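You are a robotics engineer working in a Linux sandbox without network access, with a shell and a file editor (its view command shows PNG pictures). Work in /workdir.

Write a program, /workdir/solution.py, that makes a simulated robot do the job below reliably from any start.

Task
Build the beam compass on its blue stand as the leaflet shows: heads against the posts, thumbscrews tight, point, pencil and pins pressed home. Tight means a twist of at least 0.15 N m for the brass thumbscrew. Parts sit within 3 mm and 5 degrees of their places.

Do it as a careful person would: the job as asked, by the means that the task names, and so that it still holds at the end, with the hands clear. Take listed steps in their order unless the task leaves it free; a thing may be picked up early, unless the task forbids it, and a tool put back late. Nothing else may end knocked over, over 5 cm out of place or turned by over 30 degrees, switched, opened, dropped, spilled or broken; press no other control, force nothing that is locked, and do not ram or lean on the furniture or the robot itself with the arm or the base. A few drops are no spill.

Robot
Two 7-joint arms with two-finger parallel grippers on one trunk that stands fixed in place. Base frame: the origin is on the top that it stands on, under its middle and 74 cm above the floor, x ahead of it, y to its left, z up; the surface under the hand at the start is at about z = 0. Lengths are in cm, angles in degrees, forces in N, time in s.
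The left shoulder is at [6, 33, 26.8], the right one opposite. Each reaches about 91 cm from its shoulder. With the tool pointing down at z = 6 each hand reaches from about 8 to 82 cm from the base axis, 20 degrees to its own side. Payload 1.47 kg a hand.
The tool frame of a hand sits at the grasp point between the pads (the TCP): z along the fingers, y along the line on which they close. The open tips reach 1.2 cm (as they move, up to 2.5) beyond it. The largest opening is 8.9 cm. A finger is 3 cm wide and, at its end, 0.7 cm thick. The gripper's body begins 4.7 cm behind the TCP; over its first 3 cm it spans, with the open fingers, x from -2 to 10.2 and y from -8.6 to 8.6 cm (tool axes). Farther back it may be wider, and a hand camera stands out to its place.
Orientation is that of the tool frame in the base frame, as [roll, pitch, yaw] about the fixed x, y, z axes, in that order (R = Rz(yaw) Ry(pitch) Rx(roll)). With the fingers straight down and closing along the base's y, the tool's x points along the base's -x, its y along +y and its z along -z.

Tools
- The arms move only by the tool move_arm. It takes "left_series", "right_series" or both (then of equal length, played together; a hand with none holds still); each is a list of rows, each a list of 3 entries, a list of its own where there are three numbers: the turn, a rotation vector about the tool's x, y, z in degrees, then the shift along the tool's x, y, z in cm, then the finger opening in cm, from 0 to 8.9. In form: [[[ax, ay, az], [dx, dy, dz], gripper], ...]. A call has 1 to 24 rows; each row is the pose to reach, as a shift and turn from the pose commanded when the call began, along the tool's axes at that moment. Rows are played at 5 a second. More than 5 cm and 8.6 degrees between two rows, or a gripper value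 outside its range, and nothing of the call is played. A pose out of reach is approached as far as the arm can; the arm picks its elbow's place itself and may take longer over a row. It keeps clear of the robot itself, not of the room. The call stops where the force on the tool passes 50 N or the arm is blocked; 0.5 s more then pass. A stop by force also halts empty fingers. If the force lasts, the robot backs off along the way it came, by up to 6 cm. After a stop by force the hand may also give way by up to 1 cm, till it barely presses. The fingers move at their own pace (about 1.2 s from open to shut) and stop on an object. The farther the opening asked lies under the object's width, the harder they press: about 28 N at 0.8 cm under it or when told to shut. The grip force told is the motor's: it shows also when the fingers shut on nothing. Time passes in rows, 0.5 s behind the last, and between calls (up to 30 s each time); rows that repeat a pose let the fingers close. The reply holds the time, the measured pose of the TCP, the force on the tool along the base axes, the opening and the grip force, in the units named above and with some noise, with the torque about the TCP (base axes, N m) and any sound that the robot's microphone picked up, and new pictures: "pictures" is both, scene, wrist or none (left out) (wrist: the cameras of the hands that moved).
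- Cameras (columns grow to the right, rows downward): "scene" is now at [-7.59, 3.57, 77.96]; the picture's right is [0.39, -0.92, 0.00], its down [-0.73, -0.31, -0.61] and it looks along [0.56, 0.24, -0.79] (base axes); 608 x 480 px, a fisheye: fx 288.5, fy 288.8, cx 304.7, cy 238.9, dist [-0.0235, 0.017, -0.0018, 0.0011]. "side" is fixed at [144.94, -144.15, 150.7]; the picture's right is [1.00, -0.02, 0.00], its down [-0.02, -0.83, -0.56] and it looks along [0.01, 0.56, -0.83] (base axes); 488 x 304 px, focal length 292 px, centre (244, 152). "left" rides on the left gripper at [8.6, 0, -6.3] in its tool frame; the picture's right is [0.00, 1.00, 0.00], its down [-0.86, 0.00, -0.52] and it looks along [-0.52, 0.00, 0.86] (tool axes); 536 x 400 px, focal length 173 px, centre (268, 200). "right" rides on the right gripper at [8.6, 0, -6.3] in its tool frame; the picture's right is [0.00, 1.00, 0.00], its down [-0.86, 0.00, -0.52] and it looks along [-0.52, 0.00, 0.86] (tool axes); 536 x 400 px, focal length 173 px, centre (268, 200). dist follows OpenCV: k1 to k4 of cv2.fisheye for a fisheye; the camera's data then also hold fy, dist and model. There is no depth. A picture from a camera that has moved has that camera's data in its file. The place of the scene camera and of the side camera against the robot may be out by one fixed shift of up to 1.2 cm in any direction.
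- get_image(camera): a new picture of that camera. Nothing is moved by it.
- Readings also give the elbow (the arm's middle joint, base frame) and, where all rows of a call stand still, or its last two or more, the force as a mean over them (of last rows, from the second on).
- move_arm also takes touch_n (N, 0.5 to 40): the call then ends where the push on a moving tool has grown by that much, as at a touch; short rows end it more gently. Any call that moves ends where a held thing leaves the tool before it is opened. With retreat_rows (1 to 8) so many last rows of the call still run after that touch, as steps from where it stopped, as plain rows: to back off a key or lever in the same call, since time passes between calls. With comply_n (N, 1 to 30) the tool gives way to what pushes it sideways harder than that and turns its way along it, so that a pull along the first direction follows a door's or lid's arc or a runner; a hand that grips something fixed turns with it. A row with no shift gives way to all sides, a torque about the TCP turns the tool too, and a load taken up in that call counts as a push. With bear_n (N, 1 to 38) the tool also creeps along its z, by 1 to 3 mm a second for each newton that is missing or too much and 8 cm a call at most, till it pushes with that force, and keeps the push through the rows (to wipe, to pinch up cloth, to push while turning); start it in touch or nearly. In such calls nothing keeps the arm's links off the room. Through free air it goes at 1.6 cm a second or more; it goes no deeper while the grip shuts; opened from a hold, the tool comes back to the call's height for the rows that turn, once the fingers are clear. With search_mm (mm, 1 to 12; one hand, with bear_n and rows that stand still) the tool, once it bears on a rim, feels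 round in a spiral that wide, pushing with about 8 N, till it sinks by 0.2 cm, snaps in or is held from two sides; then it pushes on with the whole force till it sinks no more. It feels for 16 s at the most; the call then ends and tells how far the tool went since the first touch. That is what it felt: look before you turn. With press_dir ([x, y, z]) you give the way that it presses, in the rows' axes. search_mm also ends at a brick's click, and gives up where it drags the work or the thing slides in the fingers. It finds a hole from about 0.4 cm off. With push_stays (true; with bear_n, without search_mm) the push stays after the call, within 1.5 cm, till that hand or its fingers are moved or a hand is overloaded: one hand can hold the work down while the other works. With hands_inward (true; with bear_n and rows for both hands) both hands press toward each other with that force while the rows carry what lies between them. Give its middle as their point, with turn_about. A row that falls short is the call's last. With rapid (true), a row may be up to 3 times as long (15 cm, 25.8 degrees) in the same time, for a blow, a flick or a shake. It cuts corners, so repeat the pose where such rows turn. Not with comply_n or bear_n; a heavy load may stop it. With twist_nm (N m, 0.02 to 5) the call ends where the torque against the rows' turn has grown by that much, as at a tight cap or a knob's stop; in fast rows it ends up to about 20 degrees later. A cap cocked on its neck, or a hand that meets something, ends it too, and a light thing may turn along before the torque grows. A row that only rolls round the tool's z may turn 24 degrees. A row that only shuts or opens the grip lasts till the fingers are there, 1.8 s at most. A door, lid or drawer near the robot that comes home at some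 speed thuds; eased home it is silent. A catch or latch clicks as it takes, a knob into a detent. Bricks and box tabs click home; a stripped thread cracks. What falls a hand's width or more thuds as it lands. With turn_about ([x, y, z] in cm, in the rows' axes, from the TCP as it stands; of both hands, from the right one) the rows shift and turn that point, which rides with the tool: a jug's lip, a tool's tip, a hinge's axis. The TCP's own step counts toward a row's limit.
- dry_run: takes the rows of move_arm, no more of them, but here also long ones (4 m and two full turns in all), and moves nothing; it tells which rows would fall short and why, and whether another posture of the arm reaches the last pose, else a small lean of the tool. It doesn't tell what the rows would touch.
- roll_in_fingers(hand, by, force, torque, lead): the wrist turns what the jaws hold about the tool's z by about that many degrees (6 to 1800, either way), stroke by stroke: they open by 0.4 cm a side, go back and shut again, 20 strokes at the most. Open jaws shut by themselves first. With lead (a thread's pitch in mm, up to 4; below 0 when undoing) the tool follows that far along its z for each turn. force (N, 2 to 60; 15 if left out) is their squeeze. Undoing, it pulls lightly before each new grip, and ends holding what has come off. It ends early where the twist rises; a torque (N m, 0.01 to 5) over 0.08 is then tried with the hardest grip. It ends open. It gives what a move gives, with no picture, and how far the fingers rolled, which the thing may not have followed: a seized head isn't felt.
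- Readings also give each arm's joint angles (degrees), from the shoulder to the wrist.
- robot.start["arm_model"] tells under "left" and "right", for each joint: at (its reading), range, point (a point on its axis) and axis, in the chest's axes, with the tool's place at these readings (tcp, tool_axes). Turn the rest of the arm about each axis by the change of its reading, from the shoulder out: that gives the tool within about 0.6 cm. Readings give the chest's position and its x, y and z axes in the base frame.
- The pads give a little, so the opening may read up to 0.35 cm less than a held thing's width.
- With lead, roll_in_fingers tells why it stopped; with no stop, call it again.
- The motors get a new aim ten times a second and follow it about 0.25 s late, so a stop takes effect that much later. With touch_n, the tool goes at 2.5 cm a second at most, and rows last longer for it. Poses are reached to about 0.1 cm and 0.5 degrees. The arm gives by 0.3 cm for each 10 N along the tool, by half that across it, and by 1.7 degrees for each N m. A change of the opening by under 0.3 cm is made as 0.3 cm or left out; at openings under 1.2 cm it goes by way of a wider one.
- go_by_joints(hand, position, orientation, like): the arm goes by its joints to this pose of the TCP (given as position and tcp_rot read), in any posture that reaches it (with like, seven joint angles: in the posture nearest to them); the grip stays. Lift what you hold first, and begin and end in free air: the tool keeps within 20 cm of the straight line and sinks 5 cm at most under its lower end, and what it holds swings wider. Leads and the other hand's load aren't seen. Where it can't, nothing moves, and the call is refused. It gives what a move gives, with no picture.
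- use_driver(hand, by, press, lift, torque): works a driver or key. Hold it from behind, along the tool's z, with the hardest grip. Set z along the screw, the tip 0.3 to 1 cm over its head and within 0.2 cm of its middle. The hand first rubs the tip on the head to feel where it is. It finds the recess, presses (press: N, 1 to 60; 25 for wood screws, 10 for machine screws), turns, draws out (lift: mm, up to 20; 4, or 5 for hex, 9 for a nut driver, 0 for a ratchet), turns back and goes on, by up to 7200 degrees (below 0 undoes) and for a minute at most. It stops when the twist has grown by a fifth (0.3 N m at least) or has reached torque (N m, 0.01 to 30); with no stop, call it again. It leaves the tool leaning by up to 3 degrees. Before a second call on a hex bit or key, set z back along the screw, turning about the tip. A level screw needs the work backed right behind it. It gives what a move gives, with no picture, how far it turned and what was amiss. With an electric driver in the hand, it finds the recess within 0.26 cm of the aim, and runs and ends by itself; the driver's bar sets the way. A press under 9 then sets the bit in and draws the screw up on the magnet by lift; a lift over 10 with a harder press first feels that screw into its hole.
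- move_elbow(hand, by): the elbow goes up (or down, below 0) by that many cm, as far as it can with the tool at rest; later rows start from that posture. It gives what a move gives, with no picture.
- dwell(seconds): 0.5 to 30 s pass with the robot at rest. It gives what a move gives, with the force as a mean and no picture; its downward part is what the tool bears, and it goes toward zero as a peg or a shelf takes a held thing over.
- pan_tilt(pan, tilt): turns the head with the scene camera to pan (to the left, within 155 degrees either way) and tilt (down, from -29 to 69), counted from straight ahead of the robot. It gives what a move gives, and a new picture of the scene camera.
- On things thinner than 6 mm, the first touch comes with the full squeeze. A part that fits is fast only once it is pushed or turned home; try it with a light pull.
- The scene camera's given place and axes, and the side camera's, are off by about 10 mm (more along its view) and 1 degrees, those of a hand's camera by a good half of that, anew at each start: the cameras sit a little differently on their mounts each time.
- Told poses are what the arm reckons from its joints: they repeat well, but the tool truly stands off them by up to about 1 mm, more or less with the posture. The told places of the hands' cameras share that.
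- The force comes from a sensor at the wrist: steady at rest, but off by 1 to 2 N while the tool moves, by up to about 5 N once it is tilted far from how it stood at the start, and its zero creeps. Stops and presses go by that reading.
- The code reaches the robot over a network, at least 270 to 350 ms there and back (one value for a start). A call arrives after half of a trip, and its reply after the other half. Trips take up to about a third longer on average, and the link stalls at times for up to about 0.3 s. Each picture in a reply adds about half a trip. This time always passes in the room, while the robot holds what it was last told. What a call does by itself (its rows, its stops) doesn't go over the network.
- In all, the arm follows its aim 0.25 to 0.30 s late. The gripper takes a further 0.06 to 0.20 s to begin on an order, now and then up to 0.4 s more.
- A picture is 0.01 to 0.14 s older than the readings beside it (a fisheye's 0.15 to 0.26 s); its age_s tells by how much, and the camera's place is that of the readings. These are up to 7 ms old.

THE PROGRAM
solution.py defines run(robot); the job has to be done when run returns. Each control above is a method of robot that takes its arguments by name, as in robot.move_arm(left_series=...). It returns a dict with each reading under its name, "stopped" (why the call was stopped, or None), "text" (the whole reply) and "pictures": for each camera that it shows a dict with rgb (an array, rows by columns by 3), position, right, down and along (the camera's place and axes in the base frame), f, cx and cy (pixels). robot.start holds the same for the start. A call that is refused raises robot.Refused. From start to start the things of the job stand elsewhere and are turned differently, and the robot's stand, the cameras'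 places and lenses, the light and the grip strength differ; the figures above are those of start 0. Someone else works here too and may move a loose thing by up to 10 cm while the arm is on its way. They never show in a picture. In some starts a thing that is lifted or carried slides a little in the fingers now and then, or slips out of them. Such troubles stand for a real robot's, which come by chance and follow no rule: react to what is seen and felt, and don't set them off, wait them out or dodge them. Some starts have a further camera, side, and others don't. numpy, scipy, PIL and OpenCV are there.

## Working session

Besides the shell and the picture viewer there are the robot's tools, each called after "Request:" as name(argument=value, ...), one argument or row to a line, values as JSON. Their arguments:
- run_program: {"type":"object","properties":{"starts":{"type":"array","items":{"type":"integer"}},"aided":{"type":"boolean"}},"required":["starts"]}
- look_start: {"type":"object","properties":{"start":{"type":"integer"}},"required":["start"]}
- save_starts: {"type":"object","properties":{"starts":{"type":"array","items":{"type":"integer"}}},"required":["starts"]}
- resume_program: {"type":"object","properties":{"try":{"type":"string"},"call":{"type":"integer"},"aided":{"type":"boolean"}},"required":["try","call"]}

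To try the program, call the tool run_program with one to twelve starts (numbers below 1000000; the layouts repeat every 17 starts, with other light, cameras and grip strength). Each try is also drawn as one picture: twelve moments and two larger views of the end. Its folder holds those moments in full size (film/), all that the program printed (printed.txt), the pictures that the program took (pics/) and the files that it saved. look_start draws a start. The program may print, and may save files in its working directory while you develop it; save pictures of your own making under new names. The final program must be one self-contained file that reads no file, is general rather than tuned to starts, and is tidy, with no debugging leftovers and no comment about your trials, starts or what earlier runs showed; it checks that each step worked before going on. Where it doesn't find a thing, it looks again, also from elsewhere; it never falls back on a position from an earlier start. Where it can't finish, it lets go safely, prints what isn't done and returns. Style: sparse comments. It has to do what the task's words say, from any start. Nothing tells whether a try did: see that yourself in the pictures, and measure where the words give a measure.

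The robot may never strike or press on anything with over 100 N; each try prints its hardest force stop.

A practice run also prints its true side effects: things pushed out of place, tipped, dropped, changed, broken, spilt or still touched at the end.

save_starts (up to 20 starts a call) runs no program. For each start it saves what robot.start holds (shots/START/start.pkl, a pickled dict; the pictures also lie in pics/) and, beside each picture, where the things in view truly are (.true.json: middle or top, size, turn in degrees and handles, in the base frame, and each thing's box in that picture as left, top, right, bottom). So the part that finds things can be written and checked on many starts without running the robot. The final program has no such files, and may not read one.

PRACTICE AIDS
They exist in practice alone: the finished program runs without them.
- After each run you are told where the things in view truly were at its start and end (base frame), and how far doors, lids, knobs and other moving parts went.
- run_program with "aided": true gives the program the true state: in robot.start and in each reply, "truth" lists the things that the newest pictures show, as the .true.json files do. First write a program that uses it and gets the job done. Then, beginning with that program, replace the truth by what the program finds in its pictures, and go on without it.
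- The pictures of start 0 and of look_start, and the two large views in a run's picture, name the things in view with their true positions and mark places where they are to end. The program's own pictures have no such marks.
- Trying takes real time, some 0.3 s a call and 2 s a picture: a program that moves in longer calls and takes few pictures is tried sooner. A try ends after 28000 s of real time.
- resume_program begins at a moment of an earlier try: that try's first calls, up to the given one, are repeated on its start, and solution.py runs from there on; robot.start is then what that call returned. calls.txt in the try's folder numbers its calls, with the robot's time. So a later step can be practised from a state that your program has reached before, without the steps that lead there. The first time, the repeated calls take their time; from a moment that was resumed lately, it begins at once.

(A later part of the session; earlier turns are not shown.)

```bash
cd /workdir && cat src/e_hand.py src/b_arm.py
```

```text
# ---------------------------------------------------------------- looking and handling

SPARE = 1.2
LEANS = [(0, 0)] + [lean for degrees in (30, -30, 55, -55) for lean in ((degrees, 0), (0, degrees))]
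CAMERA = shift(8.6, 0, -6.3) @ turn(Y * -31.1) @ turn(Z * 90)


def view(point, distance, yaw, tilt=0.):
    """The hand's pose from which its camera has the point ahead of the fingers."""
    return shift(*point) @ down(yaw, tilt) @ shift(.375 * distance - 8.6, 0, 6.3 - .927 * distance)


class Hand(Arm):
    """An arm that looks for parts and handles them."""

    def __init__(self, robot, side, world):
        super().__init__(robot, side, world)
        self.camera, self.board = CAMERA, np.array([.15, -.27, 5.])
        self.part = self.origin = self.span = None
        self.chance = np.random.default_rng(0)

    @property
    def carried(self):
        return self.pose @ inverse(self.part.grip)

    def shot(self):
        picture = self.robot.get_image(camera=self.side)['pictures'][self.side]
        return Shot(self, picture, self.world.things() + ([(self.part.shape, self.carried)] if self.part else []))

    def look(self, views):
        """Pictures from those of the views that are free and differ from each other."""
        taken = []
        for at in views:
            eye = (at @ CAMERA)[:3, 3]
            if (all(norm(eye - other) > 5 for other in taken)
                    and clearance(carry(at, hand_balls(self.opening)), self.obstacles()) > 1.5 and self.effort(at) < 60):
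                self.reach(at)
                taken.append(eye)
                yield self.shot()

    def glance(self, at):
        """Two pictures from either side of a pose, where the arm gets there with ease."""
        shots = []
        for goal in (at @ shift(y=-3), at @ shift(y=3)):
            self.go(goal if self.follow(self.joints[None], (self.pose, goal), self.obstacles())[0] < 200 else at)
            shots.append(self.shot())
        return shots

    def close_ups(self, part, pose):
        point = place(pose, part.shape.centre)
        if part.shape is BEAM:
            across = wrap(2 * azimuth(pose[:3, 0])) / 2
            views = [view(place(pose, (0, y, .9)), distance, across, tilt)
                     for distance in (19, 25) for y, tilt in ((5, 20), (-5, -10), (-5, 30), (5, -5), (0, 8))]
        else:
            views = [view(point + Z * (point[2] > 4), distance, yaw * self.sign)
                     for distance in (16, 21, 26) for yaw in (-20, 70, -110, 25, -65, 115, 160)]
        shots = []
        for shot in self.look(views):
            shots.append(shot)
            if sum(shot.share(part.shape, pose) > .5 for shot in shots) == 2 or len(shots) == 4:
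                break
        return shots

    def leads(self, part):
        """Poses at which the part may be: where it was last, then what wider and wider looks show."""
        if part.pose is not None:
            yield part.pose
        places = [(3, 22, 30, 0), (3, 34, 26, 90), (-5, 16, 22, 90), (12, 14, 22, 0), (-6, 34, 22, 0), (14, 36, 22, 90),
                  (3, 48, 24, 0), (8, 0, 24, 0), (-6, 0, 24, -90), (3, -20, 30, 0)]
        for x, y, distance, yaw in places:
            point = place(self.world.board, (x, y * self.sign, 0))
            shots = list(itertools.islice(self.look(view(point, distance, (yaw + spin) * self.sign, 10) for spin in (0, 45, -45)), 1))
            if shots:
                yield from [pose for score, pose in self.world.sightings(part, shots, LEVELS)[:2] if score > .8 * part.least]

    def find(self, part):
        """Follows the leads till one shows the part clearly; else takes the best, if it shows fairly well."""
        best = (.75 * part.least, None)
        for pose in self.leads(part):
            for _ in range(3):
                shots = self.close_ups(part, pose)
                score, seen = (shots and self.world.sightings(part, shots, known=[pose]) or [(0, None)])[0]
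                if score < best[0]:
                    break
                pose, step = seen, norm(place(seen, part.spot) - place(pose, part.spot))
                if step < 3:
                    best = score, pose
                    break
            if best[0] > part.least:
                break
        if best[1] is None:
            raise Trouble('it is not to be seen')
        part.pose = self.world.grounded(part, best[1])

    def legs(self, poses, offsets, blocks, width):
        """For tool poses (n, m, 4, 4): the way in from the offsets and out again, and how cramped it is."""
        ways = np.stack([shift(*offset) @ poses for offset in offsets] + [poses @ shift(z=-back) for back in (0, 2.5, 5)], 2)
        tilts = np.degrees(np.arccos(-poses[:, 0, 2, 2].clip(-1, 1)))
        costs = np.full(poses.shape[:2], 1000.)
        fair = (tilts < 96) & (np.abs(poses[:, 0, 2, 1]) < .35)
        balls = carry(ways[fair], np.vstack([hand_balls(width), hand_balls(width + SPARE)]))
        room, beside = (clearance(balls + (0, 0, lift, 0), blocks).min(-1) for lift in (0, .5))
        costs[fair] = 1000 * ((room < .05) | (beside < .35)) + tilts[fair, None] / 8 + 25 * np.maximum(0, .7 - beside)
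        return ways, costs

    def easiest(self, ways, costs):
        costs = costs + np.array([norm(step_to(self.pose, way[0])[0]) for way in ways]) / 30
        best = (1000, None)
        for rank, index in enumerate(np.argsort(costs)):
            if costs[index] + 8 < best[0] and (rank < 4 or best[0] > costs[index] + 60):
                best = min(best, (costs[index] + self.effort(*ways[index]), index), key=lambda option: option[0])
        return best

    def plan(self, part, pose, goals, offsets, prices=None):
        """The least cost of taking the part from this pose to a goal, and the pose, width, grip and goal that give it.

        Goals with prices are for laying it down.
        """
        mounting = prices is None
        blocks = self.world.blocks([part])
        helper = [block(self.world.stand, (-8, -3 * self.sign, 9), (8, -20 * self.sign, 40))] * (mounting and part.shape is not BEAM)
        starts = np.array([pose @ turn(Z * spin) for spin in range(0, 360, 30 if part.round else 360)])
        options = []
        for width, grips, costs in part.grips(mounting):
            costs = costs + self.chance.uniform(0, 12 * part.tries)
            picks, first = self.legs(starts[:, None] @ grips, [7 * Z], blocks, width)
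            if first.min() < 1000:
                puts, second = self.legs(np.array(goals)[:, None] @ grips, offsets, blocks + helper, width)
                second += 0 if mounting else np.array(prices)[:, None]
                total = costs + first.min(0) + second.min(0)
                k = total.argmin()
                options.append((total[k], costs[k], width, grips[k], (picks[:, k], first[:, k]), (puts[:, k], second[:, k])))
        best = (1000, None)
        for bound, cost, width, grip, pick, put in sorted(options, key=lambda option: option[0]):
            if bound + 25 < best[0]:
                (first, start), (second, goal) = self.easiest(*pick), self.easiest(*put)
                if cost + first + second < best[0]:
                    best = cost + first + second, (starts[start], width, grip, goals[goal])
        return best

    def free_spot(self, part):
        long = part.shape is BEAM
        spots = np.array([(x, y * self.sign, .9) for x in range(-4, 19, 2) for y in range(0, 4 if long else 38, 2)])
        points = place(self.world.board, spots[:, None] + np.linspace(-15 * long, 15 * long, 21)[:, None] * Y + 1.5 * Z)
        room = clearance(np.dstack([points, np.zeros(points.shape[:2])]), self.world.blocks([part], floors=False))
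        return place(self.world.board, spots[np.argmax(np.minimum(room, 7) - norm(spots - (8, 24 * self.sign, 0)) / 20)])

    def fetch(self, part, goals, offsets):
        """Picks the part up in a grip that suits one of the goals, and tells which. A part that lies badly is laid better first."""
        for _ in range(5):
            self.find(part)
            if part.shape is not BEAM and part.pose[2, 2] > .95 and part.place[2] > 6.5:
                part.mounted = True
                raise Trouble('it is on the beam already')
            if plan := self.plan(part, part.pose, goals, offsets)[1]:
                self.pick(part, *plan[:3])
                return plan[3]
            if not (self.roll(part) if part.shape is BEAM and part.pose[2, 2] < .7 else self.rearrange(part, goals, offsets)):
                self.shove(part)
        raise Trouble('no grip suits it')

    def rearrange(self, part, goals, offsets):
        """Lays the part on a free spot, as handily as it can be laid; tells whether there was a way to."""
        spot = self.free_spot(part)
        tipping = [(part.ups[0], .9), (lying(-15), 1.6), (lying(-28), 1.8)]
        for up, floor in tipping if part.round else [(up, .9) for up in part.ups]:
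            rests = [part.resting(up, yaw, spot, floor) for yaw in range(0, 360, 180 if part.shape is BEAM else 45)]
            prices = [self.plan(part, rest, goals, offsets)[0] if up is part.ups[0]
                      else 20 * (1 - rest[1, 2] * self.sign) + self.chance.uniform(0, 10) for rest in rests]
            if plan := self.plan(part, part.pose, rests, [6 * Z], prices)[1]:
                self.pick(part, *plan[:3])
                self.lay(plan[3])
                return True
            if angle(up, part.pose[2, :3]) < 30:
                break
        return False

    def roll(self, beam):
        """Turns the beam a quarter about its length by passing it to the other hand; tells whether it could be taken."""
        other = self.other
        if not (plan := self.plan(beam, beam.pose, [shift(z=10) @ beam.pose], [Z], [0])[1]):
            return False
        self.pick(beam, *plan[:3])
        level = max((beam.resting(np.round(self.origin[2, :3]), yaw, (48, 0), 20) for yaw in (90, -90)),
                    key=lambda pose: -pose[1, 2] * self.sign)
        middle, half, width = place(level, beam.spot), -45 * self.sign * X, 3 - self.span
        tilted, ahead = about(middle, half) @ level, np.sign((level @ beam.grip)[0, 0])
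        take = shift(*middle - 11 * ahead * X) @ turn(-half) @ down(90 + 90 * ahead) @ shift(z=self.span / 2 - .3 - tip(width))
        other.reach(take @ shift(z=-9), take)
        other.grip(width + 2 * SPARE)
        self.reach(tilted @ beam.grip, tilted @ beam.grip @ shift(z=-5))
        self.check_grip(self.shot())
        other.settle(self.carried @ inverse(tilted) @ take, 1.)
        other.grip(0)
        if abs(other.width - width) > .35:
            other.grip(width + 2 * SPARE)
            raise Trouble('the other hand did not close on it')
        self.release()
        rest = shift(*self.free_spot(beam) + self.span / 2 * Z) @ turn(90 * ahead * self.sign * Z) @ turn(half) @ shift(*-middle) @ tilted
        other.hold(beam, width, inverse(beam.pose) @ other.pose, rest)
        self.park()
        other.lay(rest)
        other.park()
        return True

    def strokes(self, part, way, height):
        """Paths on which the shut fingers, upright or leaning, push the part that way, and their costs."""
        shut, own, blocks = hand_balls(0), part.shape.blocks(part.pose), self.world.blocks([part])
        for spin, (tilt, roll) in itertools.product(range(0, 360, 45), LEANS):
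            pose = down(azimuth(way) + spin, tilt, roll)
            balls = carry(pose, shut)
            x, y, z, radius = balls[balls[:, 2] < balls[:, 2].min() + .1].mean(0)
            pose = shift(part.place[0] - x, part.place[1] - y, height - z + radius) @ pose
            backs = np.array([shift(*-back * way) @ pose for back in np.arange(1, 19, .5)])
            start = backs[np.argmax(clearance(carry(backs, shut), own) > .4)]
            path = [shift(*cm * way) @ start for cm in range(5)]
            path = np.array([start @ shift(z=-7), start @ shift(z=-3)] + path + [path[-1] @ shift(z=-7)])
            if clearance(carry(path, shut), blocks).min() > .15:
                yield norm((start - pose)[:3, 3]) / 4 + abs(tilt + roll) / 40 + self.chance.uniform(0, .5), path

    def shove(self, part):
        """Pushes the part a little way toward free room, or topples it if it stands on its head."""
        world, options = self.world, []
        points, balls = place(part.pose, part.shape.points), carry(part.pose, part.shape.balls())
        low = max(points[:, 2].min(), world.floor(part.place))
        height = points[:, 2].max() - 1.2 if part.round and part.pose[2, 2] < -.9 else low + .3
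        walls = world.blocks([part], floors=False)
        for yaw in range(0, 360, 15):
            way = place(turn(Z * yaw), X)
            moved, ahead = balls + np.arange(5)[:, None, None] * np.append(way, 0), part.place + 7 * way
            room = clearance(moved, walls)
            if room.min() > min(0, room[0]) - .2 and world.floor(ahead) >= min(.9, world.floor(part.place)) and ahead[0] < 61:
                gain = min(4, clearance(np.vstack([moved[-1], moved[-1] + (0, 0, 4, 0)]), walls))
                options += [(cost - gain, path, way) for cost, path in self.strokes(part, way, height)]
        for _, path, way in sorted(options, key=lambda option: option[0])[:60]:
            if self.effort(*path) < 100:
                self.reach(*path)
                self.grip(0)
                if not self.move(path[2], cm=.4, touch_n=4):
                    self.move(path[-2], cm=.3, touch_n=4)
                    self.go(shift(*-.5 * way) @ self.aim)
                    part.pose = shift(*(self.pose - path[2])[:2, 3]) @ part.pose
                return self.go(self.aim @ shift(z=-7))
        raise Trouble('it lies where the fingers do not get at it')

    def confirm(self, part, shots):
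        doubt, axes = ((.5, .05, .1, .5, .1, 1), part.pose) if part.shape is BEAM else ((.5, .5, .02, 1, 1, 5), np.eye(4))
        seen = fit(part.shape, part.pose, shots, doubt, axes=axes)
        if match(part.shape, seen, shots[:1]) < part.faint or norm(place(seen, part.spot) - part.place) > .6:
            raise Trouble('it no longer lies where it was seen')
        part.pose = seen
        return seen

    def hold(self, part, width, grip, origin):
        self.part, self.span, self.origin, part.grip = part, width, origin, grip
        self.load = carry(inverse(grip), part.shape.balls())

    def grasp(self, part, width, grip):
        """Closes in on the part from a little way back along the fingers, checking its place on the way."""
        self.grip(width + SPARE)
        shots = [self.shot()]
        at = self.confirm(part, shots) @ grip
        stopped = self.move(at @ shift(z=-1), cm=.5, hold=0, touch_n=5) or self.move(at, cm=.2, touch_n=5)
        short = step_to(self.pose, at)[1][2]
        if stopped and short > .3:
            raise Trouble('the fingers met something on the way to it')
        at = self.confirm(part, shots + [self.shot()]) @ grip
        self.settle(at @ shift(z=-max(short, 0) - .05) if stopped else at)
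< truncated lines 270-315 >
...lf.width < self.span - .4:
                return self.forget(part.resting(part.ups[0], 0, place(self.carried, part.spot), .9))
            stood = part.holder and self.origin[2, 2] > .9
            self.lay(shift(*self.free_spot(part) - self.origin[:3, 3]) @ self.origin if stood else self.origin)

# ---------------------------------------------------------------- arms

OPEN = 8.9
GIVE = np.array([.015, .015, .03])
# Balls (ahead, inward, up, radius) round links 1 to 6, from the shoulder, with all joints at zero.
LINKS = [[(0, 6.5, 0, 6.2), (4.9, 10.9, 0, 1.7), (-4.9, 10.9, 0, 1.7)],
         [(0, 6.2, 5, 6.4), (0, 6.5, 10, 6.4), (0, 0, 11, 6), (0, 0, 16, 5.5), (0, 0, 21, 5.5)],
         [(3, 2, 26, 5.7), (5.2, 1.5, 29.3, 5.7)],
         [(5.2, -7.2, 29.3, 5.3), (1.3, -7.2, 32.7, 5.2), (-2.5, -6.5, 36, 5.3), (-2.5, 0, 37, 5.2), (-2.5, 0, 43, 5), (-2.5, 0, 49, 5)],
         [(-2.5, -2, 54, 5.5), (-2.5, -4.8, 59, 5.2), (-2.5, -4.8, 63.6, 5.2)],
         [(-2.5, 2, 63.6, 5.2), (-10.1, 0, 61.5, 5.2), (-10.1, 0, 65.5, 5), (-10.1, 0, 70, 4.5)]]
PALM = [(0, 2.5, -7.3, 3.2), (0, -2.5, -7.3, 3.2), (0, 1.5, -12, 4.3), (0, -1.5, -12, 4.3), (0, 0, -16, 4.8),
        (3, 2.8, -6.8, 2.2), (3, -2.8, -6.8, 2.2), (-3.8, 0, -10, 2.7), (9, 0, -7.4, 3), (6, 0, -10.5, 1.6)]


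def tip(opening):
    """How far the fingertips reach beyond the TCP."""
    return math.sqrt(5.5 ** 2 - (opening / 2 - .9) ** 2) - 2.95


def hand_balls(opening):
    half, end = opening / 2, tip(opening)
    outline = [(.3, .3, .35), (.3, 1.1, .35), (.6, 2.2, .65), (.7, 3.4, .8), (1.4, 4.8, 1), (2.4, 6.3, 1.2), (3.4, 7.6, 1.4)]
    fingers = [(x * (1.6 - r), y * (half + out), end - back, r)
               for out, back, r in outline for y in (-1, 1) for x in ((-1, -.5, 0, .5, 1) if r < .5 else (-1, 0, 1))]
    return np.array(fingers + PALM)


class Chain:
    """Kinematics of one arm, for many postures at once."""

    def __init__(self, model, chest):
        self.low, self.high = np.array(model['range'], float).T
        self.low[5] = 0  # the wrist always bends the same way
        self.points, self.axes = np.array(model['point']) + chest, unit(np.array(model['axis'], float))
        self.tool = shift(*np.array(model['tcp']) + chest)
        self.tool[:3, :3] = Rotation.from_matrix(np.array(model['tool_axes']).T).as_matrix()
        self.twists = np.zeros((7, 4, 4))
        self.twists[:, :3, :3] = np.cross(np.eye(3), self.axes[:, None])
        self.twists[:, :3, 3] = np.cross(self.points, self.axes)
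        self.zero = np.array(model['at'], float)
        upright = self.links(np.zeros(7))
        shoulder = place(upright[0], self.points[1])
        mirror = np.array([1, -np.sign(shoulder[1]), 1, 1])
        self.balls = [carry(inverse(link) @ shift(*shoulder), np.array(balls) * mirror)
                      for link, balls in zip(upright, LINKS)]

    def links(self, joints):
        angles = np.radians(joints - self.zero)[..., None, None]
        frames = np.eye(4) + np.sin(angles) * self.twists + (1 - np.cos(angles)) * (self.twists @ self.twists)
        for k in range(1, 7):
            frames[..., k, :, :] = frames[..., k - 1, :, :] @ frames[..., k, :, :]
        return frames

    def pose(self, joints):
        return self.links(joints)[..., 6, :, :] @ self.tool

    def body(self, joints):
        frames = self.links(joints)
        return np.concatenate([carry(frames[..., k, :, :], balls) for k, balls in enumerate(self.balls)], -2)

    def solve(self, pose, joints, rounds):
        """Least joint motion toward the pose; also tells which postures got there."""
        joints = joints.copy()
        for _ in range(rounds):
            frames = self.links(joints)
            tool = frames[:, 6] @ self.tool
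            axes = np.einsum('nkij,kj->nki', frames[..., :3, :3], self.axes)
            points = np.einsum('nkij,kj->nki', frames[..., :3, :3], self.points) + frames[..., :3, 3]
            spin = np.cross(tool[:, :3, :3], pose[:3, :3], axisa=1, axisb=0).sum(1) / 2
            error = np.hstack([pose[:3, 3] - tool[:, :3, 3], 20 * spin])
            jacobian = np.concatenate([np.cross(axes, tool[:, None, :3, 3] - points), 20 * axes], -1)
            square = np.swapaxes(jacobian, 1, 2) @ jacobian + .3 * np.eye(6)
            change = np.degrees(jacobian @ np.linalg.solve(square, error[..., None]))[..., 0]
            joints += change / np.maximum(1, np.abs(change).max(1) / 25)[:, None]
        return joints, np.abs(self.pose(joints) - pose).max((1, 2)) < .02

    def postures(self, pose, near):
        seeds = [[j1, j2, j3, 115, j5, j6, j7]
                 for j1, j2, j3 in ((20, 0, 0), (45, -5, -25), (70, -20, -50), (95, -35, -70), (120, -45, -80),
                                    (145, -45, -100), (60, 30, -45), (85, 30, -75))
                 for j5, j6 in ((0, 70), (90, 80), (-90, 80), (0, 130)) for j7 in (-120, 0, 120)]
        joints, good = self.solve(pose, np.array(seeds + [near], float), 30)
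        joints = wrap(joints[good])
        joints = joints[(self.margin(joints) > 3) & (joints[:, 0] > 15)]
        return joints[np.unique(np.round(joints / 12), axis=0, return_index=True)[1]]

    def margin(self, joints):
        return np.minimum(joints - self.low, self.high - joints).min(-1)


class Arm:
    def __init__(self, robot, side, world):
        self.robot, self.side, self.world = robot, side, world
        self.sign = 1 if side == 'left' else -1
        self.home = shift(40, 38 * self.sign, 28) @ down(0)
        self.chain = Chain(robot.start['arm_model'][side], np.array(robot.start['chest position']))
        self.load, self.other, self.snapped = np.zeros((0, 4)), None, False
        self.read(robot.start)
        self.opening = OPEN

    def read(self, reply):
        self.reply = reply
        self.pose = shift(*reply[self.side + '_position'])
        self.pose[:3, :3] = Rotation.from_euler('xyz', reply[self.side + '_tcp_rot'], degrees=True).as_matrix()
        self.joints = np.array(reply[self.side + '_joint angles'], float)
        self.force = np.array(reply[self.side + '_contact_force'], float)
        self.width, self.aim = reply[self.side + '_width'], self.pose
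        self.snapped |= 'snap' in str(reply.get('heard'))
        return reply

    def play(self, poses, **options):
        """Rows count from the commanded pose, so that is tracked beside the measured one."""
        rows = [[*(part.tolist() for part in step_to(self.aim, pose)), self.opening] for pose in poses]
        stopped = self.read(self.robot.move_arm(**{self.side + '_series': rows}, **options))['stopped']
        spin, move = step_to(poses[-1], self.pose)
        trust = 1 if stopped or 'bear_n' in options or 'comply_n' in options or norm(move) > .2 or norm(spin) > 1 else .3
        self.aim = poses[-1] @ shift(*move * trust) @ turn(spin * trust)
        return stopped

    def move(self, goal, cm=3., hold=1, **options):
        """Straight to the goal; tells why it stopped early, if it did."""
        while True:
            poses = line(self.aim, goal, cm, 7.5) + [goal] * hold
            stopped = self.play(poses[:24], **options)
            if stopped or len(poses) <= 24:
                return stopped

    def go(self, goal, cm=3.):
        stopped = self.move(goal, cm)
        if stopped:
            raise Trouble(f'the {self.side} hand was stopped: {stopped}')

    def settle(self, goal, cm=2.):
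        for _ in range(3):
            self.go(goal, cm)
            spin, move = step_to(self.pose, goal)
            if norm(move) < .07 and norm(spin) < .35:
                return
        if norm(move) > .3 or norm(spin) > 2:
            raise Trouble(f'the {self.side} hand falls short of its aim')

    def grip(self, opening):
        rows = 2 + math.ceil(abs(opening - self.width) * .7)
        self.opening = float(opening)
        self.play([self.aim] * rows)

    def touch(self, at, above=1.):
        """Lowers the fingertips till they meet something; tells how far above the pose they end."""
        self.settle(shift(z=above) @ at)
        self.move(shift(z=-.7) @ at, cm=.12, touch_n=3)
        return (self.pose - at)[2, 3]

    def bear(self, newtons, poses, way=-Z, **options):
        stopped = self.play(poses, bear_n=newtons, press_dir=(way @ self.aim[:3, :3]).tolist(), **options)
        if not stopped:
            self.aim = self.aim @ shift(*-(self.force @ self.aim[:3, :3]) * GIVE)
        return stopped

    def balls(self, poses):
        return carry(poses, np.vstack([hand_balls(self.opening), self.load]))

    def obstacles(self):
        other, half = self.other, self.other.opening / 2 + 1
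        balls = np.vstack([other.chain.body(other.joints), other.balls(other.pose)])
        return (self.world.blocks() + [block(other.pose, (-1.6, -half, -6), (1.6, half, 2.6))]
                + [(shift(*ball[:3]), np.full(3, ball[3])) for ball in balls if ball[3] > 1.05])

    def strain(self, joints, blocks):
        """Cost of postures: near a joint's limit, folded up, or close to something."""
        room = clearance(self.chain.body(joints), blocks)
        margin, elbow = self.chain.margin(joints), joints[..., 3]
        return (np.maximum(0, 25 - margin) ** 2 / 8 + np.maximum(0, elbow - 145) / 2 + 4 * np.maximum(0, elbow - 164) ** 2
                + 8 * np.maximum(0, 4 - room) ** 2 + 1000 * ((room < 0) | (margin < 4)))

    def follow(self, joints, poses, blocks):
        """The worst cost on the way of straight moves through the poses, for each posture at the first."""
        track, lost = [joints], np.zeros(len(joints), bool)
        for start, goal in zip(poses, poses[1:]):
            for pose in line(start, goal, 4, 12):
                joints, good = self.chain.solve(pose, joints, 4)
                track.append(joints)
                lost |= ~good
        return self.strain(np.array(track), blocks).max(0) + 1000 * lost

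    def options(self, poses, blocks):
        """Postures at the first pose from which the others can be reached, best first."""
        joints = self.chain.postures(poses[0], self.joints)
        if not len(joints):
            return joints, np.zeros(0)
        cost = self.follow(joints, poses, blocks) + (np.abs(joints[:, 0] - 80) + np.abs(joints[:, 2] + 55)) / 15
        order = np.argsort(cost)
        return joints[order], cost[order]

    def effort(self, *poses):
        return min(self.options(poses, self.obstacles())[1], default=1000.)

    def risk(self, track, blocks):
        """Cost of a run of postures for what it passes closely; near its ends, no more room is asked than they have."""
        poses = self.chain.pose(track)
        gone = np.cumsum(norm(np.diff(poses[:, :3, 3], axis=0, prepend=poses[:1, :3, 3])))
        rooms = np.array([clearance(self.chain.body(track)[:, len(LINKS[0]):], blocks), clearance(self.balls(poses), blocks)])
        due = np.minimum(rooms[:, :1] + gone / 10, rooms[:, -1:] + (gone[-1] - gone) / 10)
        hit = rooms[0].min() < min(.5, due[0].min() - .5) or (rooms[1] < np.minimum(1.2, due[1] - .3)).any()
        return 4 * ((np.minimum(3, due) - rooms).max(1).clip(0) ** 2).sum() + 1000 * hit

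    def route(self, goals, costs, blocks):
        """Postures that lead clear of everything to the best of the goals."""
        ends = np.vstack([self.joints, goals])
        raised = [self.chain.solve(shift(z=rise) @ self.chain.pose(joints), joints[None], 6)[0][0]
                  for joints in ends for rise in (6, 15)]
        stops = np.array(raised + [(80, -15, -65, j4, -15, 65, j7) for j4 in (105, 130) for j7 in (-120, 0, 120)])
        room = np.minimum(clearance(self.chain.body(stops), blocks), clearance(self.balls(self.chain.pose(stops)), blocks))
        nodes = np.vstack([ends, stops[(room > 2) & (self.chain.margin(stops) > 4)]])
        spans = np.abs(nodes[:, None] - nodes).max(-1)
        lengths, checked = 2 + spans / 15, set()
        while True:
            totals, before = dijkstra(lengths, indices=0, return_predecessors=True)
            way = [1 + np.argmin(totals[1:len(ends)] + costs)]
            if totals[way[0]] >= 1000:
                raise Trouble(f'the {self.side} arm finds no free way')
            while way[0]:
                way.insert(0, before[way[0]])
            fresh = set(zip(way, way[1:])) - checked
            if not fresh:
                return nodes[way[1:]]
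            for a, b in fresh:
                lengths[a, b] += self.risk(np.linspace(nodes[a], nodes[b], 3 + int(spans[a, b] / 3)), blocks)
            checked |= fresh

    def swing(self, posture, pose=None, splits=5):
        """By the joints, in steps so short that the robot takes the direct way."""
        path = self.chain.pose(np.linspace(self.joints, posture, 21))
        places, pose = path[:, :3, 3], path[-1] if pose is None else pose
        if (norm(places - np.linspace(places[0], places[-1], 21)).max() < 13
                and places[[0, -1], 2].min() - places[:, 2].min() < 3):
            with contextlib.suppress(self.robot.Refused):
                self.read(self.robot.go_by_joints(hand=self.side, position=pose[:3, 3].tolist(), orientation=euler(pose),
                                                  like=posture.tolist()))
                if self.reply['stopped']:
                    raise Trouble(f'the {self.side} arm was stopped: {self.reply["stopped"]}')
                if norm(self.chain.body(self.joints) - self.chain.body(posture)).max() > 10:
                    raise Trouble(f'the {self.side} arm has taken another posture')
                self.aim = pose
                return
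        if np.abs(posture - self.joints).max() < 20:
            return self.go(pose)
        if not splits:
            raise Trouble(f'the {self.side} arm does not get into its posture')
        self.swing((self.joints + posture) / 2, None, splits - 1)
        self.swing(posture, pose, splits - 1)

    def reach(self, *poses):
        """Through free air to the first pose, in a posture that suits the moves to the others."""
        blocks = self.obstacles()
        goals, costs = self.options(poses, blocks)
        if not len(goals) or costs[0] >= 1000:
            raise Trouble(f'the {self.side} arm does not reach there')
        straight = np.array([self.pose] + line(self.pose, poses[0], 1.5, 6))
        room = clearance(self.balls(straight), blocks)
        if (len(straight) < 9 and self.joints[0] > 30 and room.min() > min(1.5, room[[0, -1]].min() - .1)
                and self.follow(self.joints[None], (self.pose,) + poses, blocks)[0] < costs[0] + 2):
            return self.go(poses[0])
        count = min(8, (costs < costs[0] + 40).sum())
        *stops, goal = self.route(goals[:count], costs[:count], blocks)
        for posture in stops:
            self.swing(posture)
        self.swing(goal, poses[0])

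    def park(self):
        if np.abs(self.pose - self.home).max() > .5:
            self.reach(self.home)
```

```bash
cd /workdir && cat src/d_things.py src/a_geom.py
```

```text
# ---------------------------------------------------------------- the things

def pair(colour, low, high):
    return [box(colour, np.multiply(low, (1, side, 1)), np.multiply(high, (1, side, 1))) for side in (-1, 1)]


def window(half, y, low, high):
    return np.array([(-half, y, low), (half, y, low), (half, y, high), (-half, y, high)])


def head_shape(colour, bore):
    return Shape([box(colour, (-1.39, -1.49, 0), (3.89, 1.49, 3.6))],
                 [('brass', circle(.56, 3.6)), ('hole', circle(.28, 3.6)), ('hole', circle(bore, 3.6, 2.8)), ('hole', circle(bore, 0, 2.8)),
                  *(('hole', window(.65, side * 1.49, .75, 2.65)) for side in (-1, 1))], .25)


# The stand's frame lies on the table under the key, with y along the beam; the board's frame is alike.
STAND = Shape([box('blue', (-4, -15, 1.3), (5, 15, 2.63)), box('wood', (-.49, -.86, 2.63), (.49, .86, 6.92)),
               *pair('wood', (-1.49, 5.5, 2.63), (1.49, 8.95, 6.64)), *pair('wood', (.63, 5.5, 6.64), (1.49, 8.95, 8.01)),
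               *pair('wood', (-1.49, 5.5, 6.64), (-.63, 8.95, 8.01)), *pair('wood', (-1.4, 8.95, 2.63), (2.1, 12.6, 5.63)),
               *pair('wood', (3.51, 8.95, 2.63), (4.38, 12.6, 5.6))], step=.4)
LEVELS = (.9, 2.65, 5.63, 9.5)
HOLDERS = [(-.5, 31, 2.5), (9.5, 31, 1.9), (9.5, 23, 4.3)]
BOARD = Shape([box('pale', (-10.5, -42, 0), (21.5, 42, .9)), *pair('pale', (13.5, 9.7, .9), (16.5, 10.3, 1.8)),
               *(solid for x, y, z in HOLDERS for solid in pair('pale', (x - .88, y - .88, .9), (x + .88, y + .88, z)))], step=.8)
LEAFLET = Shape([box('paper', (-.3, -21, 0), (0, 21, 29.7))], step=1)
BEAM = Shape([box('pale', (-.6, -15.85, 0), (.6, 15.85, 1.8)),
              *(('pale', window(.6, side * 15.85, 0, 1.8), window(.34, side * 16.2, .25, 1.55)) for side in (-1, 1))],
             [mark for side in (-1, 1) for mark in (('hole', circle(.24, 1.8, 0, side * 14.8)),
                                                    ('hole', place(turn(Z * 90), window(1, side * .6, 0, .4))))], .4)
RED_HEAD, DARK_HEAD = head_shape('red', .39), head_shape('dark', .29)
SCREW = Shape([rod('brass', .27, .04, 2.05), rod('brass', .44, 2.05, 3.15), rod('brass', 1.2, 3.15, 4.17)])
PIN = Shape([rod('black', .25, 0, .87), rod('black', .58, .87, 2), rod('black', .4, 2, 2.18, .58)])
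POINT = Shape([rod('steel', .26, 0, .8, .04), rod('steel', .26, .8, 6.25), rod('steel', .58, 6.25, 7.82),
               rod('steel', .45, 7.82, 7.95, .58)])
PENCIL = Shape([rod('wood', .35, 0, 1, .04), rod('pencil', .35, 1, 6.2), rod('brass', .59, 6.2, 6.9), rod('pencil', .54, 6.9, 7.77),
                rod('pencil', .4, 7.77, 7.93, .54)])


class Part:
    """patch: colour, length, breadth and middle of what shows from above.

    scores: the least match that counts as a sighting, and that confirms a known pose.
    ups: what may point up at rest, the handiest first.
    pinches: middle, closing line and width of each way to hold it, and how far past that middle the fingertips may end.
    """

    def __init__(self, name, side, shape, patch, scores, ups, pinches, holder=None):
        self.name, self.side, self.shape, self.ups, self.pinches, self.holder = name, side, shape, ups, pinches, holder
        (self.colour, self.length, self.breadth, self.spot), (self.least, self.sure) = patch, scores
        self.sign, self.round, self.twin = 1 if side == 'left' else -1, len(shape.hulls[0]) > 8, shape in (SCREW, PIN)
        self.pose, self.grip, self.mounted, self.shows, self.tries = None, None, False, False, 0

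    @property
    def place(self):
        return place(self.pose, self.spot)

    @property
    def faint(self):
        return self.sure * .85 ** self.tries

    def resting(self, up, yaw, point, floor):
        pose = turn(Z * yaw) @ turn(unit(np.cross(up, Z) + 1e-6 * Y) * angle(up, Z))
        return shift(*point[:2] - place(pose, self.spot)[:2], floor - place(pose, self.shape.corners)[:, 2].min()) @ pose

    def refine(self, pose, shots, reaches=(3, 2, 1.5, 1, 1)):
        if self.shape is BEAM:
            return fit(BEAM, pose, shots, (1, 2, 1, 3, .1, 3), reaches, pose)
        return fit(self.shape, pose, shots, (1.5, 1.5, .3, 2, 2, 20), reaches)

    def grips(self, mounting):
        """For each way to turn the hand to the part: the width, the tool's poses in the part's frame and their costs."""
        own = self.shape.blocks(np.eye(4))
        for middle, axis, width, (most, least) in self.pinches[:1] if mounting else self.pinches:
            places = [(x, back) for x in (0, .45, -.45, .9, -.9) + (1.25, -1.25) * (not mounting)
                      for back in (0, .15, .3, .5, .9, 1.3) if most - back >= least]
            for lean, y in itertools.product(range(0, 360, 15), [axis] if self.round else [axis, -axis]):
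                z = place(turn(axis * lean), X if axis is Z else -Z)
                hand = shift(*middle)
                hand[:3, :3] = np.column_stack([np.cross(y, z), y, z])
                if not mounting or (hand[2, 0] > .99 and self.round) or lean == 0:
                    poses = np.array([hand @ shift(x, 0, most - back - tip(width)) for x, back in places])
                    costs = [3 * abs(x) + 15 * back / (most - least + .2) + 4 * (hand[1, 0] * self.sign > .5) for x, back in places]
                    yield width, poses, costs + 1000 * (clearance(carry(poses, hand_balls(width)), own) < -.15)


class Rod(Part):
    """A part that goes into a hole of its base: the hole's mouth, how deep it is set, with what push, and how deep it ends."""

    def belongs(self, base, mouth, entry, push, home):
        self.base, self.mouth, self.entry, self.push, self.home = base, shift(*mouth), entry, push, home
        return self

    @property
    def hole(self):
        return self.base.pose @ self.mouth


def lying(slope):
    return X * math.cos(math.radians(slope)) + Z * math.sin(math.radians(slope))


def make_parts():
    beam = Part('the beam', 'left', BEAM, ('pale', 32, 1.2, (0, 0, .9)), (.38, .25), [Z, X, -X, -Z],
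                [((0, 0, .9), X, 1.2, (.6, .2)), ((0, 0, .9), Z, 1.8, (.3, .2))])
    heads, screws, tips, pins = [], [], [], []
    for side, sign, colour, shape, name, insert, shade, scores in (
            ('right', -1, 'dark', DARK_HEAD, 'point', POINT, 'steel', (.42, .11)),
            ('left', 1, 'red', RED_HEAD, 'pencil', PENCIL, 'pencil', (.3, .2))):
        heads.append(Part(f'the {colour} head', side, shape, (colour, 5, 3.5, (1.25, 0, 1.8)), (.5, .35), [Z, Y, -Y, X, -X, -Z],
                          [((1.25, .4 * sign, 1.8), X, 5.3, (1.35, 0)), ((1.25, 0, 1.8), Y, 3, (1.2, -.2))]))
        screws.append(Rod(f'the {side} thumbscrew', side, SCREW, ('brass', 2.5, 2.4, (0, 0, 3.5)), (.38, .24), [lying(16), -Z],
                          [((0, 0, 3.65), Y, 2.4, (.95, .4)), ((0, 0, 3.65), Z, 1, (-.55, -.75)), ((0, 0, 1), Y, .54, (.7, .3))],
                          HOLDERS[0])
                      .belongs(heads[-1], (0, 0, 3.6), .6, 5, 1))
        tips.append(Rod(f'the {name}', side, insert, (shade, 7, .85, (0, 0, 4.5)), scores, [lying(5)],
                        [((0, 0, 7.1), Y, 1.2, (.6, .2))], HOLDERS[2]).belongs(heads[-1], (2.8, 0, 3.6), 6.05, 2, 6.2))
        pins.append(Rod(f'the {side} pin', side, PIN, ('black', 1.8, 1.2, (0, 0, 1.3)), (.47, .18), [X, -Z],
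                        [((0, 0, 1.5), Y, 1.2, (.44, .2)), ((0, 0, 1.2), Z, 2.2, (.44, .2))], HOLDERS[1])
                    .belongs(beam, (0, 14.8 * sign, 1.8), .5, 14, .87))
    return [beam, *heads, *screws, *tips, *pins]


class World:
    """What is known of the table, the board, the stand, the leaflet and the parts."""

    def __init__(self):
        self.board = self.stand = self.leaflet = None
        self.parts = make_parts()

    def things(self, but=()):
        things = [(BOARD, self.board), (STAND, self.stand), (LEAFLET, self.leaflet)]
        things += [(part.shape, part.pose) for part in self.parts if part.grip is None and part not in but]
        return [(shape, pose) for shape, pose in things if pose is not None]

    def blocks(self, but=(), floors=True):
        base = np.eye(4)
        wall = 63 if self.board is None else self.board[1, 3] + 68.5
        blocks = [block(base, (-50, -99, -9), (64, 99, 0)), block(base, (-50, wall, 0), (99, 199, 99)),
                  block(base, (-50, -99, 0), (-21, 99, 99)), block(base, (-6, -5, 0), (4, 5, 99))]
        if self.leaflet is None:
            blocks += [block(shift(27, 0, .9) @ turn(Y * -30), (-.5, -27, 0), (0, 27, 30)), block(base, (25, -50, 0), (61, 50, 9))]
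        blocks += [part for shape, pose in self.things(but) for part in shape.blocks(pose)]
        return [(pose, half) for pose, half in blocks if floors or pose[2, 3] > .8]

    def move_stand(self, pose):
        for part in self.parts:
            if part.mounted:
                part.pose = pose @ inverse(self.stand) @ part.pose
        self.stand = pose

    def floor(self, points):
        top = 0.
        for shape, pose, level in ((BOARD, self.board, .9), (STAND, self.stand, 2.65)):
            local, hull = place(inverse(pose), points)[..., :2], shape.hulls[0][:, :2]
            top = np.where(((local > hull.min(0)) & (local < hull.max(0))).all(-1), level, top)
        return top

    def holder(self, part):
        x, y, _ = part.holder
        return self.board @ shift(x, y if part.side == 'left' else -y, .9)

    def score(self, part, pose, shots):
        """How well the pictures show the part lying loose at this pose."""
        if part.holder and norm(pose[:3, 3] - self.holder(part)[:3, 3]) < .8 and pose[2, 2] > .99:
            return match(part.shape, pose, shots) * (2 if part.shape is POINT else 1)
        points = place(pose, part.shape.points[::3])
        sunk = np.any([shape.inside(place(inverse(at), points), .2) for shape, at in self.things([part]) if shape is not part.shape], 0)
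        share = max(shot.share(part.shape, pose) for shot in shots)
        height = points[:, 2].min() - self.floor(points).min()
        return match(part.shape, pose, shots) * ramp(share, -.2, .7) * ramp(sunk.mean(), .2, 0) * ramp(height, -.9, -.4)

    def grounded(self, part, pose):
        """The pose set down on the floor under it, if it nearly is."""
        points = place(pose, part.shape.points)
        height = (points[:, 2] - self.floor(points)).min()
        return shift(z=-height) @ pose if abs(height) < .4 else pose

    def guesses(self, part, shots, levels):
        """Groups of poses that the part may have, a group for each place where it seems to be."""
        groups, places = [[self.holder(part)]] if part.holder else [], []
        long, rise = part.shape is BEAM, min(1.8, part.breadth * .6) if part.shape is not BEAM else 1.8
        for shot, level in itertools.product(shots, levels):
            eye = shot.camera[:3, 3]
            for _, point, yaw in shot.streaks(part.shape, part.colour, part.length, part.breadth, level + rise,
                                              6 if part.colour in ('black', 'steel') else 2):
                if all(norm(point - known) > 1.2 for known in places):
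                    places.append(point)
                    floors = level + np.array([0, .45, .9]) if long else [self.floor(point) if level < 1 else level]
                    yaws = [yaw + 90] if long else [yaw, yaw + 180] if part.length > 6 else range(0, 360, 45)
                    groups.append([part.resting(up, yaw, point + (eye - point) * (floor - level) / (eye - point)[2], floor)
                                   for floor in floors for up in part.ups
                                   for yaw in ([0] if part.round and abs(up[2]) > .9 else yaws)])
        return groups

    def sightings(self, part, shots, levels=(.9,), known=()):
        """Poses at which the pictures show the part, with their scores, best first."""
        found = []
        for group in self.guesses(part, shots, levels) + [[pose] for pose in known]:
            point = place(group[0], part.spot)
            if part.twin and (point[1] - self.board[1, 3]) * part.sign < -8:
                continue
            views = sorted(shots, key=lambda shot: norm(shot.camera[:3, 3] - point) / (.1 + shot.share(part.shape, group[0])))[:2]
            rough = likeliest(part.shape, [part.refine(pose, views, (8, 5, 3, 2)) for pose in group], views)
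            pose = likeliest(part.shape, [part.refine(pose, views) for pose in rough[:4]], views)[0]
            askew = fit(part.shape, pose, views, (1, 1, 1, 12, 12, 12), (6, 5, 4, 3, 2, 1.5, 1, 1))
            level, leaning = self.score(part, pose, views), .9 * self.score(part, askew, views)
            found.append((leaning, askew) if leaning > 1.12 * level else (level, pose))
        return sorted(found, key=lambda sighting: -sighting[0])


"""Builds the beam compass: beam, heads, thumbscrews, point and pencil, pins.

Lengths are in cm and angles in degrees. A pose is a 4x4 matrix in the base frame.
"""
import contextlib
import itertools
import math

import cv2
import numpy as np
from scipy.sparse.csgraph import dijkstra
from scipy.spatial.transform import Rotation

X, Y, Z = np.eye(3)


class Trouble(Exception):
    """A step did not work out; it may be tried again."""


# ---------------------------------------------------------------- poses

def shift(x=0., y=0., z=0.):
    pose = np.eye(4)
    pose[:3, 3] = x, y, z
    return pose


def turn(vector):
    pose = np.eye(4)
    pose[:3, :3] = cv2.Rodrigues(np.radians(np.asarray(vector, float)))[0]
    return pose


def about(point, vector):
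    return shift(*point) @ turn(vector) @ shift(*-point)


def down(yaw, tilt=0., roll=0.):
    """Fingers down, camera toward yaw; tilt raises the camera's side."""
    return turn(Z * yaw) @ turn(X * 180) @ turn(Y * tilt) @ turn(X * roll)


def upright(pose):
    """The pose set level on the table."""
    return shift(*pose[:2, 3]) @ turn(Z * azimuth(pose[:3, 0]))


def inverse(pose):
    return np.linalg.inv(pose)


def place(pose, points):
    return np.asarray(points, float) @ pose[:3, :3].T + pose[:3, 3]


def step_to(start, goal):
    """Turn and shift from start to goal, along the axes of start."""
    step = inverse(start) @ goal
    return Rotation.from_matrix(step[:3, :3]).as_rotvec(degrees=True), step[:3, 3]


def line(start, goal, cm, degrees):
    spin, move = step_to(start, goal)
    count = max(1, math.ceil(norm(move) / cm), math.ceil(norm(spin) / degrees))
    return [start @ shift(*move * k / count) @ turn(spin * k / count) for k in range(1, count + 1)]


def euler(pose):
    yaw = azimuth(pose[:3, 0])
    rest = turn(Z * -yaw) @ pose
    return [math.degrees(math.atan2(-rest[1, 2], rest[1, 1])), math.degrees(math.atan2(-rest[2, 0], rest[0, 0])), yaw]


def norm(vectors):
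    return np.linalg.norm(vectors, axis=-1)


def unit(vectors):
    return vectors / np.maximum(norm(vectors), 1e-9)[..., None]


def azimuth(vector):
    return math.degrees(math.atan2(vector[1], vector[0]))


def angle(a, b):
    return math.degrees(math.acos(np.clip(unit(a) @ unit(b), -1, 1)))


def wrap(degrees):
    return (degrees + 180) % 360 - 180


def block(pose, low, high, round=False):
    """An obstacle, square or round about its z: the pose of its middle and its half sizes."""
    low, high = np.array(low, float), np.array(high, float)
    return pose @ shift(*(low + high) / 2), np.abs(high - low)[int(round):] / 2


def clearance(balls, blocks):
    """Least gap between balls (..., n, 4: middle and radius) and blocks."""
    least = np.full(balls.shape[:-2], 20.)
    for pose, half in blocks:
        local = np.abs((balls[..., :3] - pose[:3, 3]) @ pose[:3, :3])
        out = (local if len(half) == 3 else np.stack([norm(local[..., :2]), local[..., 2]], -1)) - half
        gap = norm(np.maximum(out, 0)) + np.minimum(out.max(-1), 0) - balls[..., 3]
        least = np.minimum(least, gap.min(-1))
    return least


def carry(poses, balls):
    """Balls (n, 4) of a frame, at each of its poses (..., 4, 4)."""
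    middles = balls[:, :3] @ np.swapaxes(poses[..., :3, :3], -1, -2) + poses[..., None, :3, 3]
    return np.concatenate([middles, np.broadcast_to(balls[:, 3:], middles.shape[:-1] + (1,))], -1)
```

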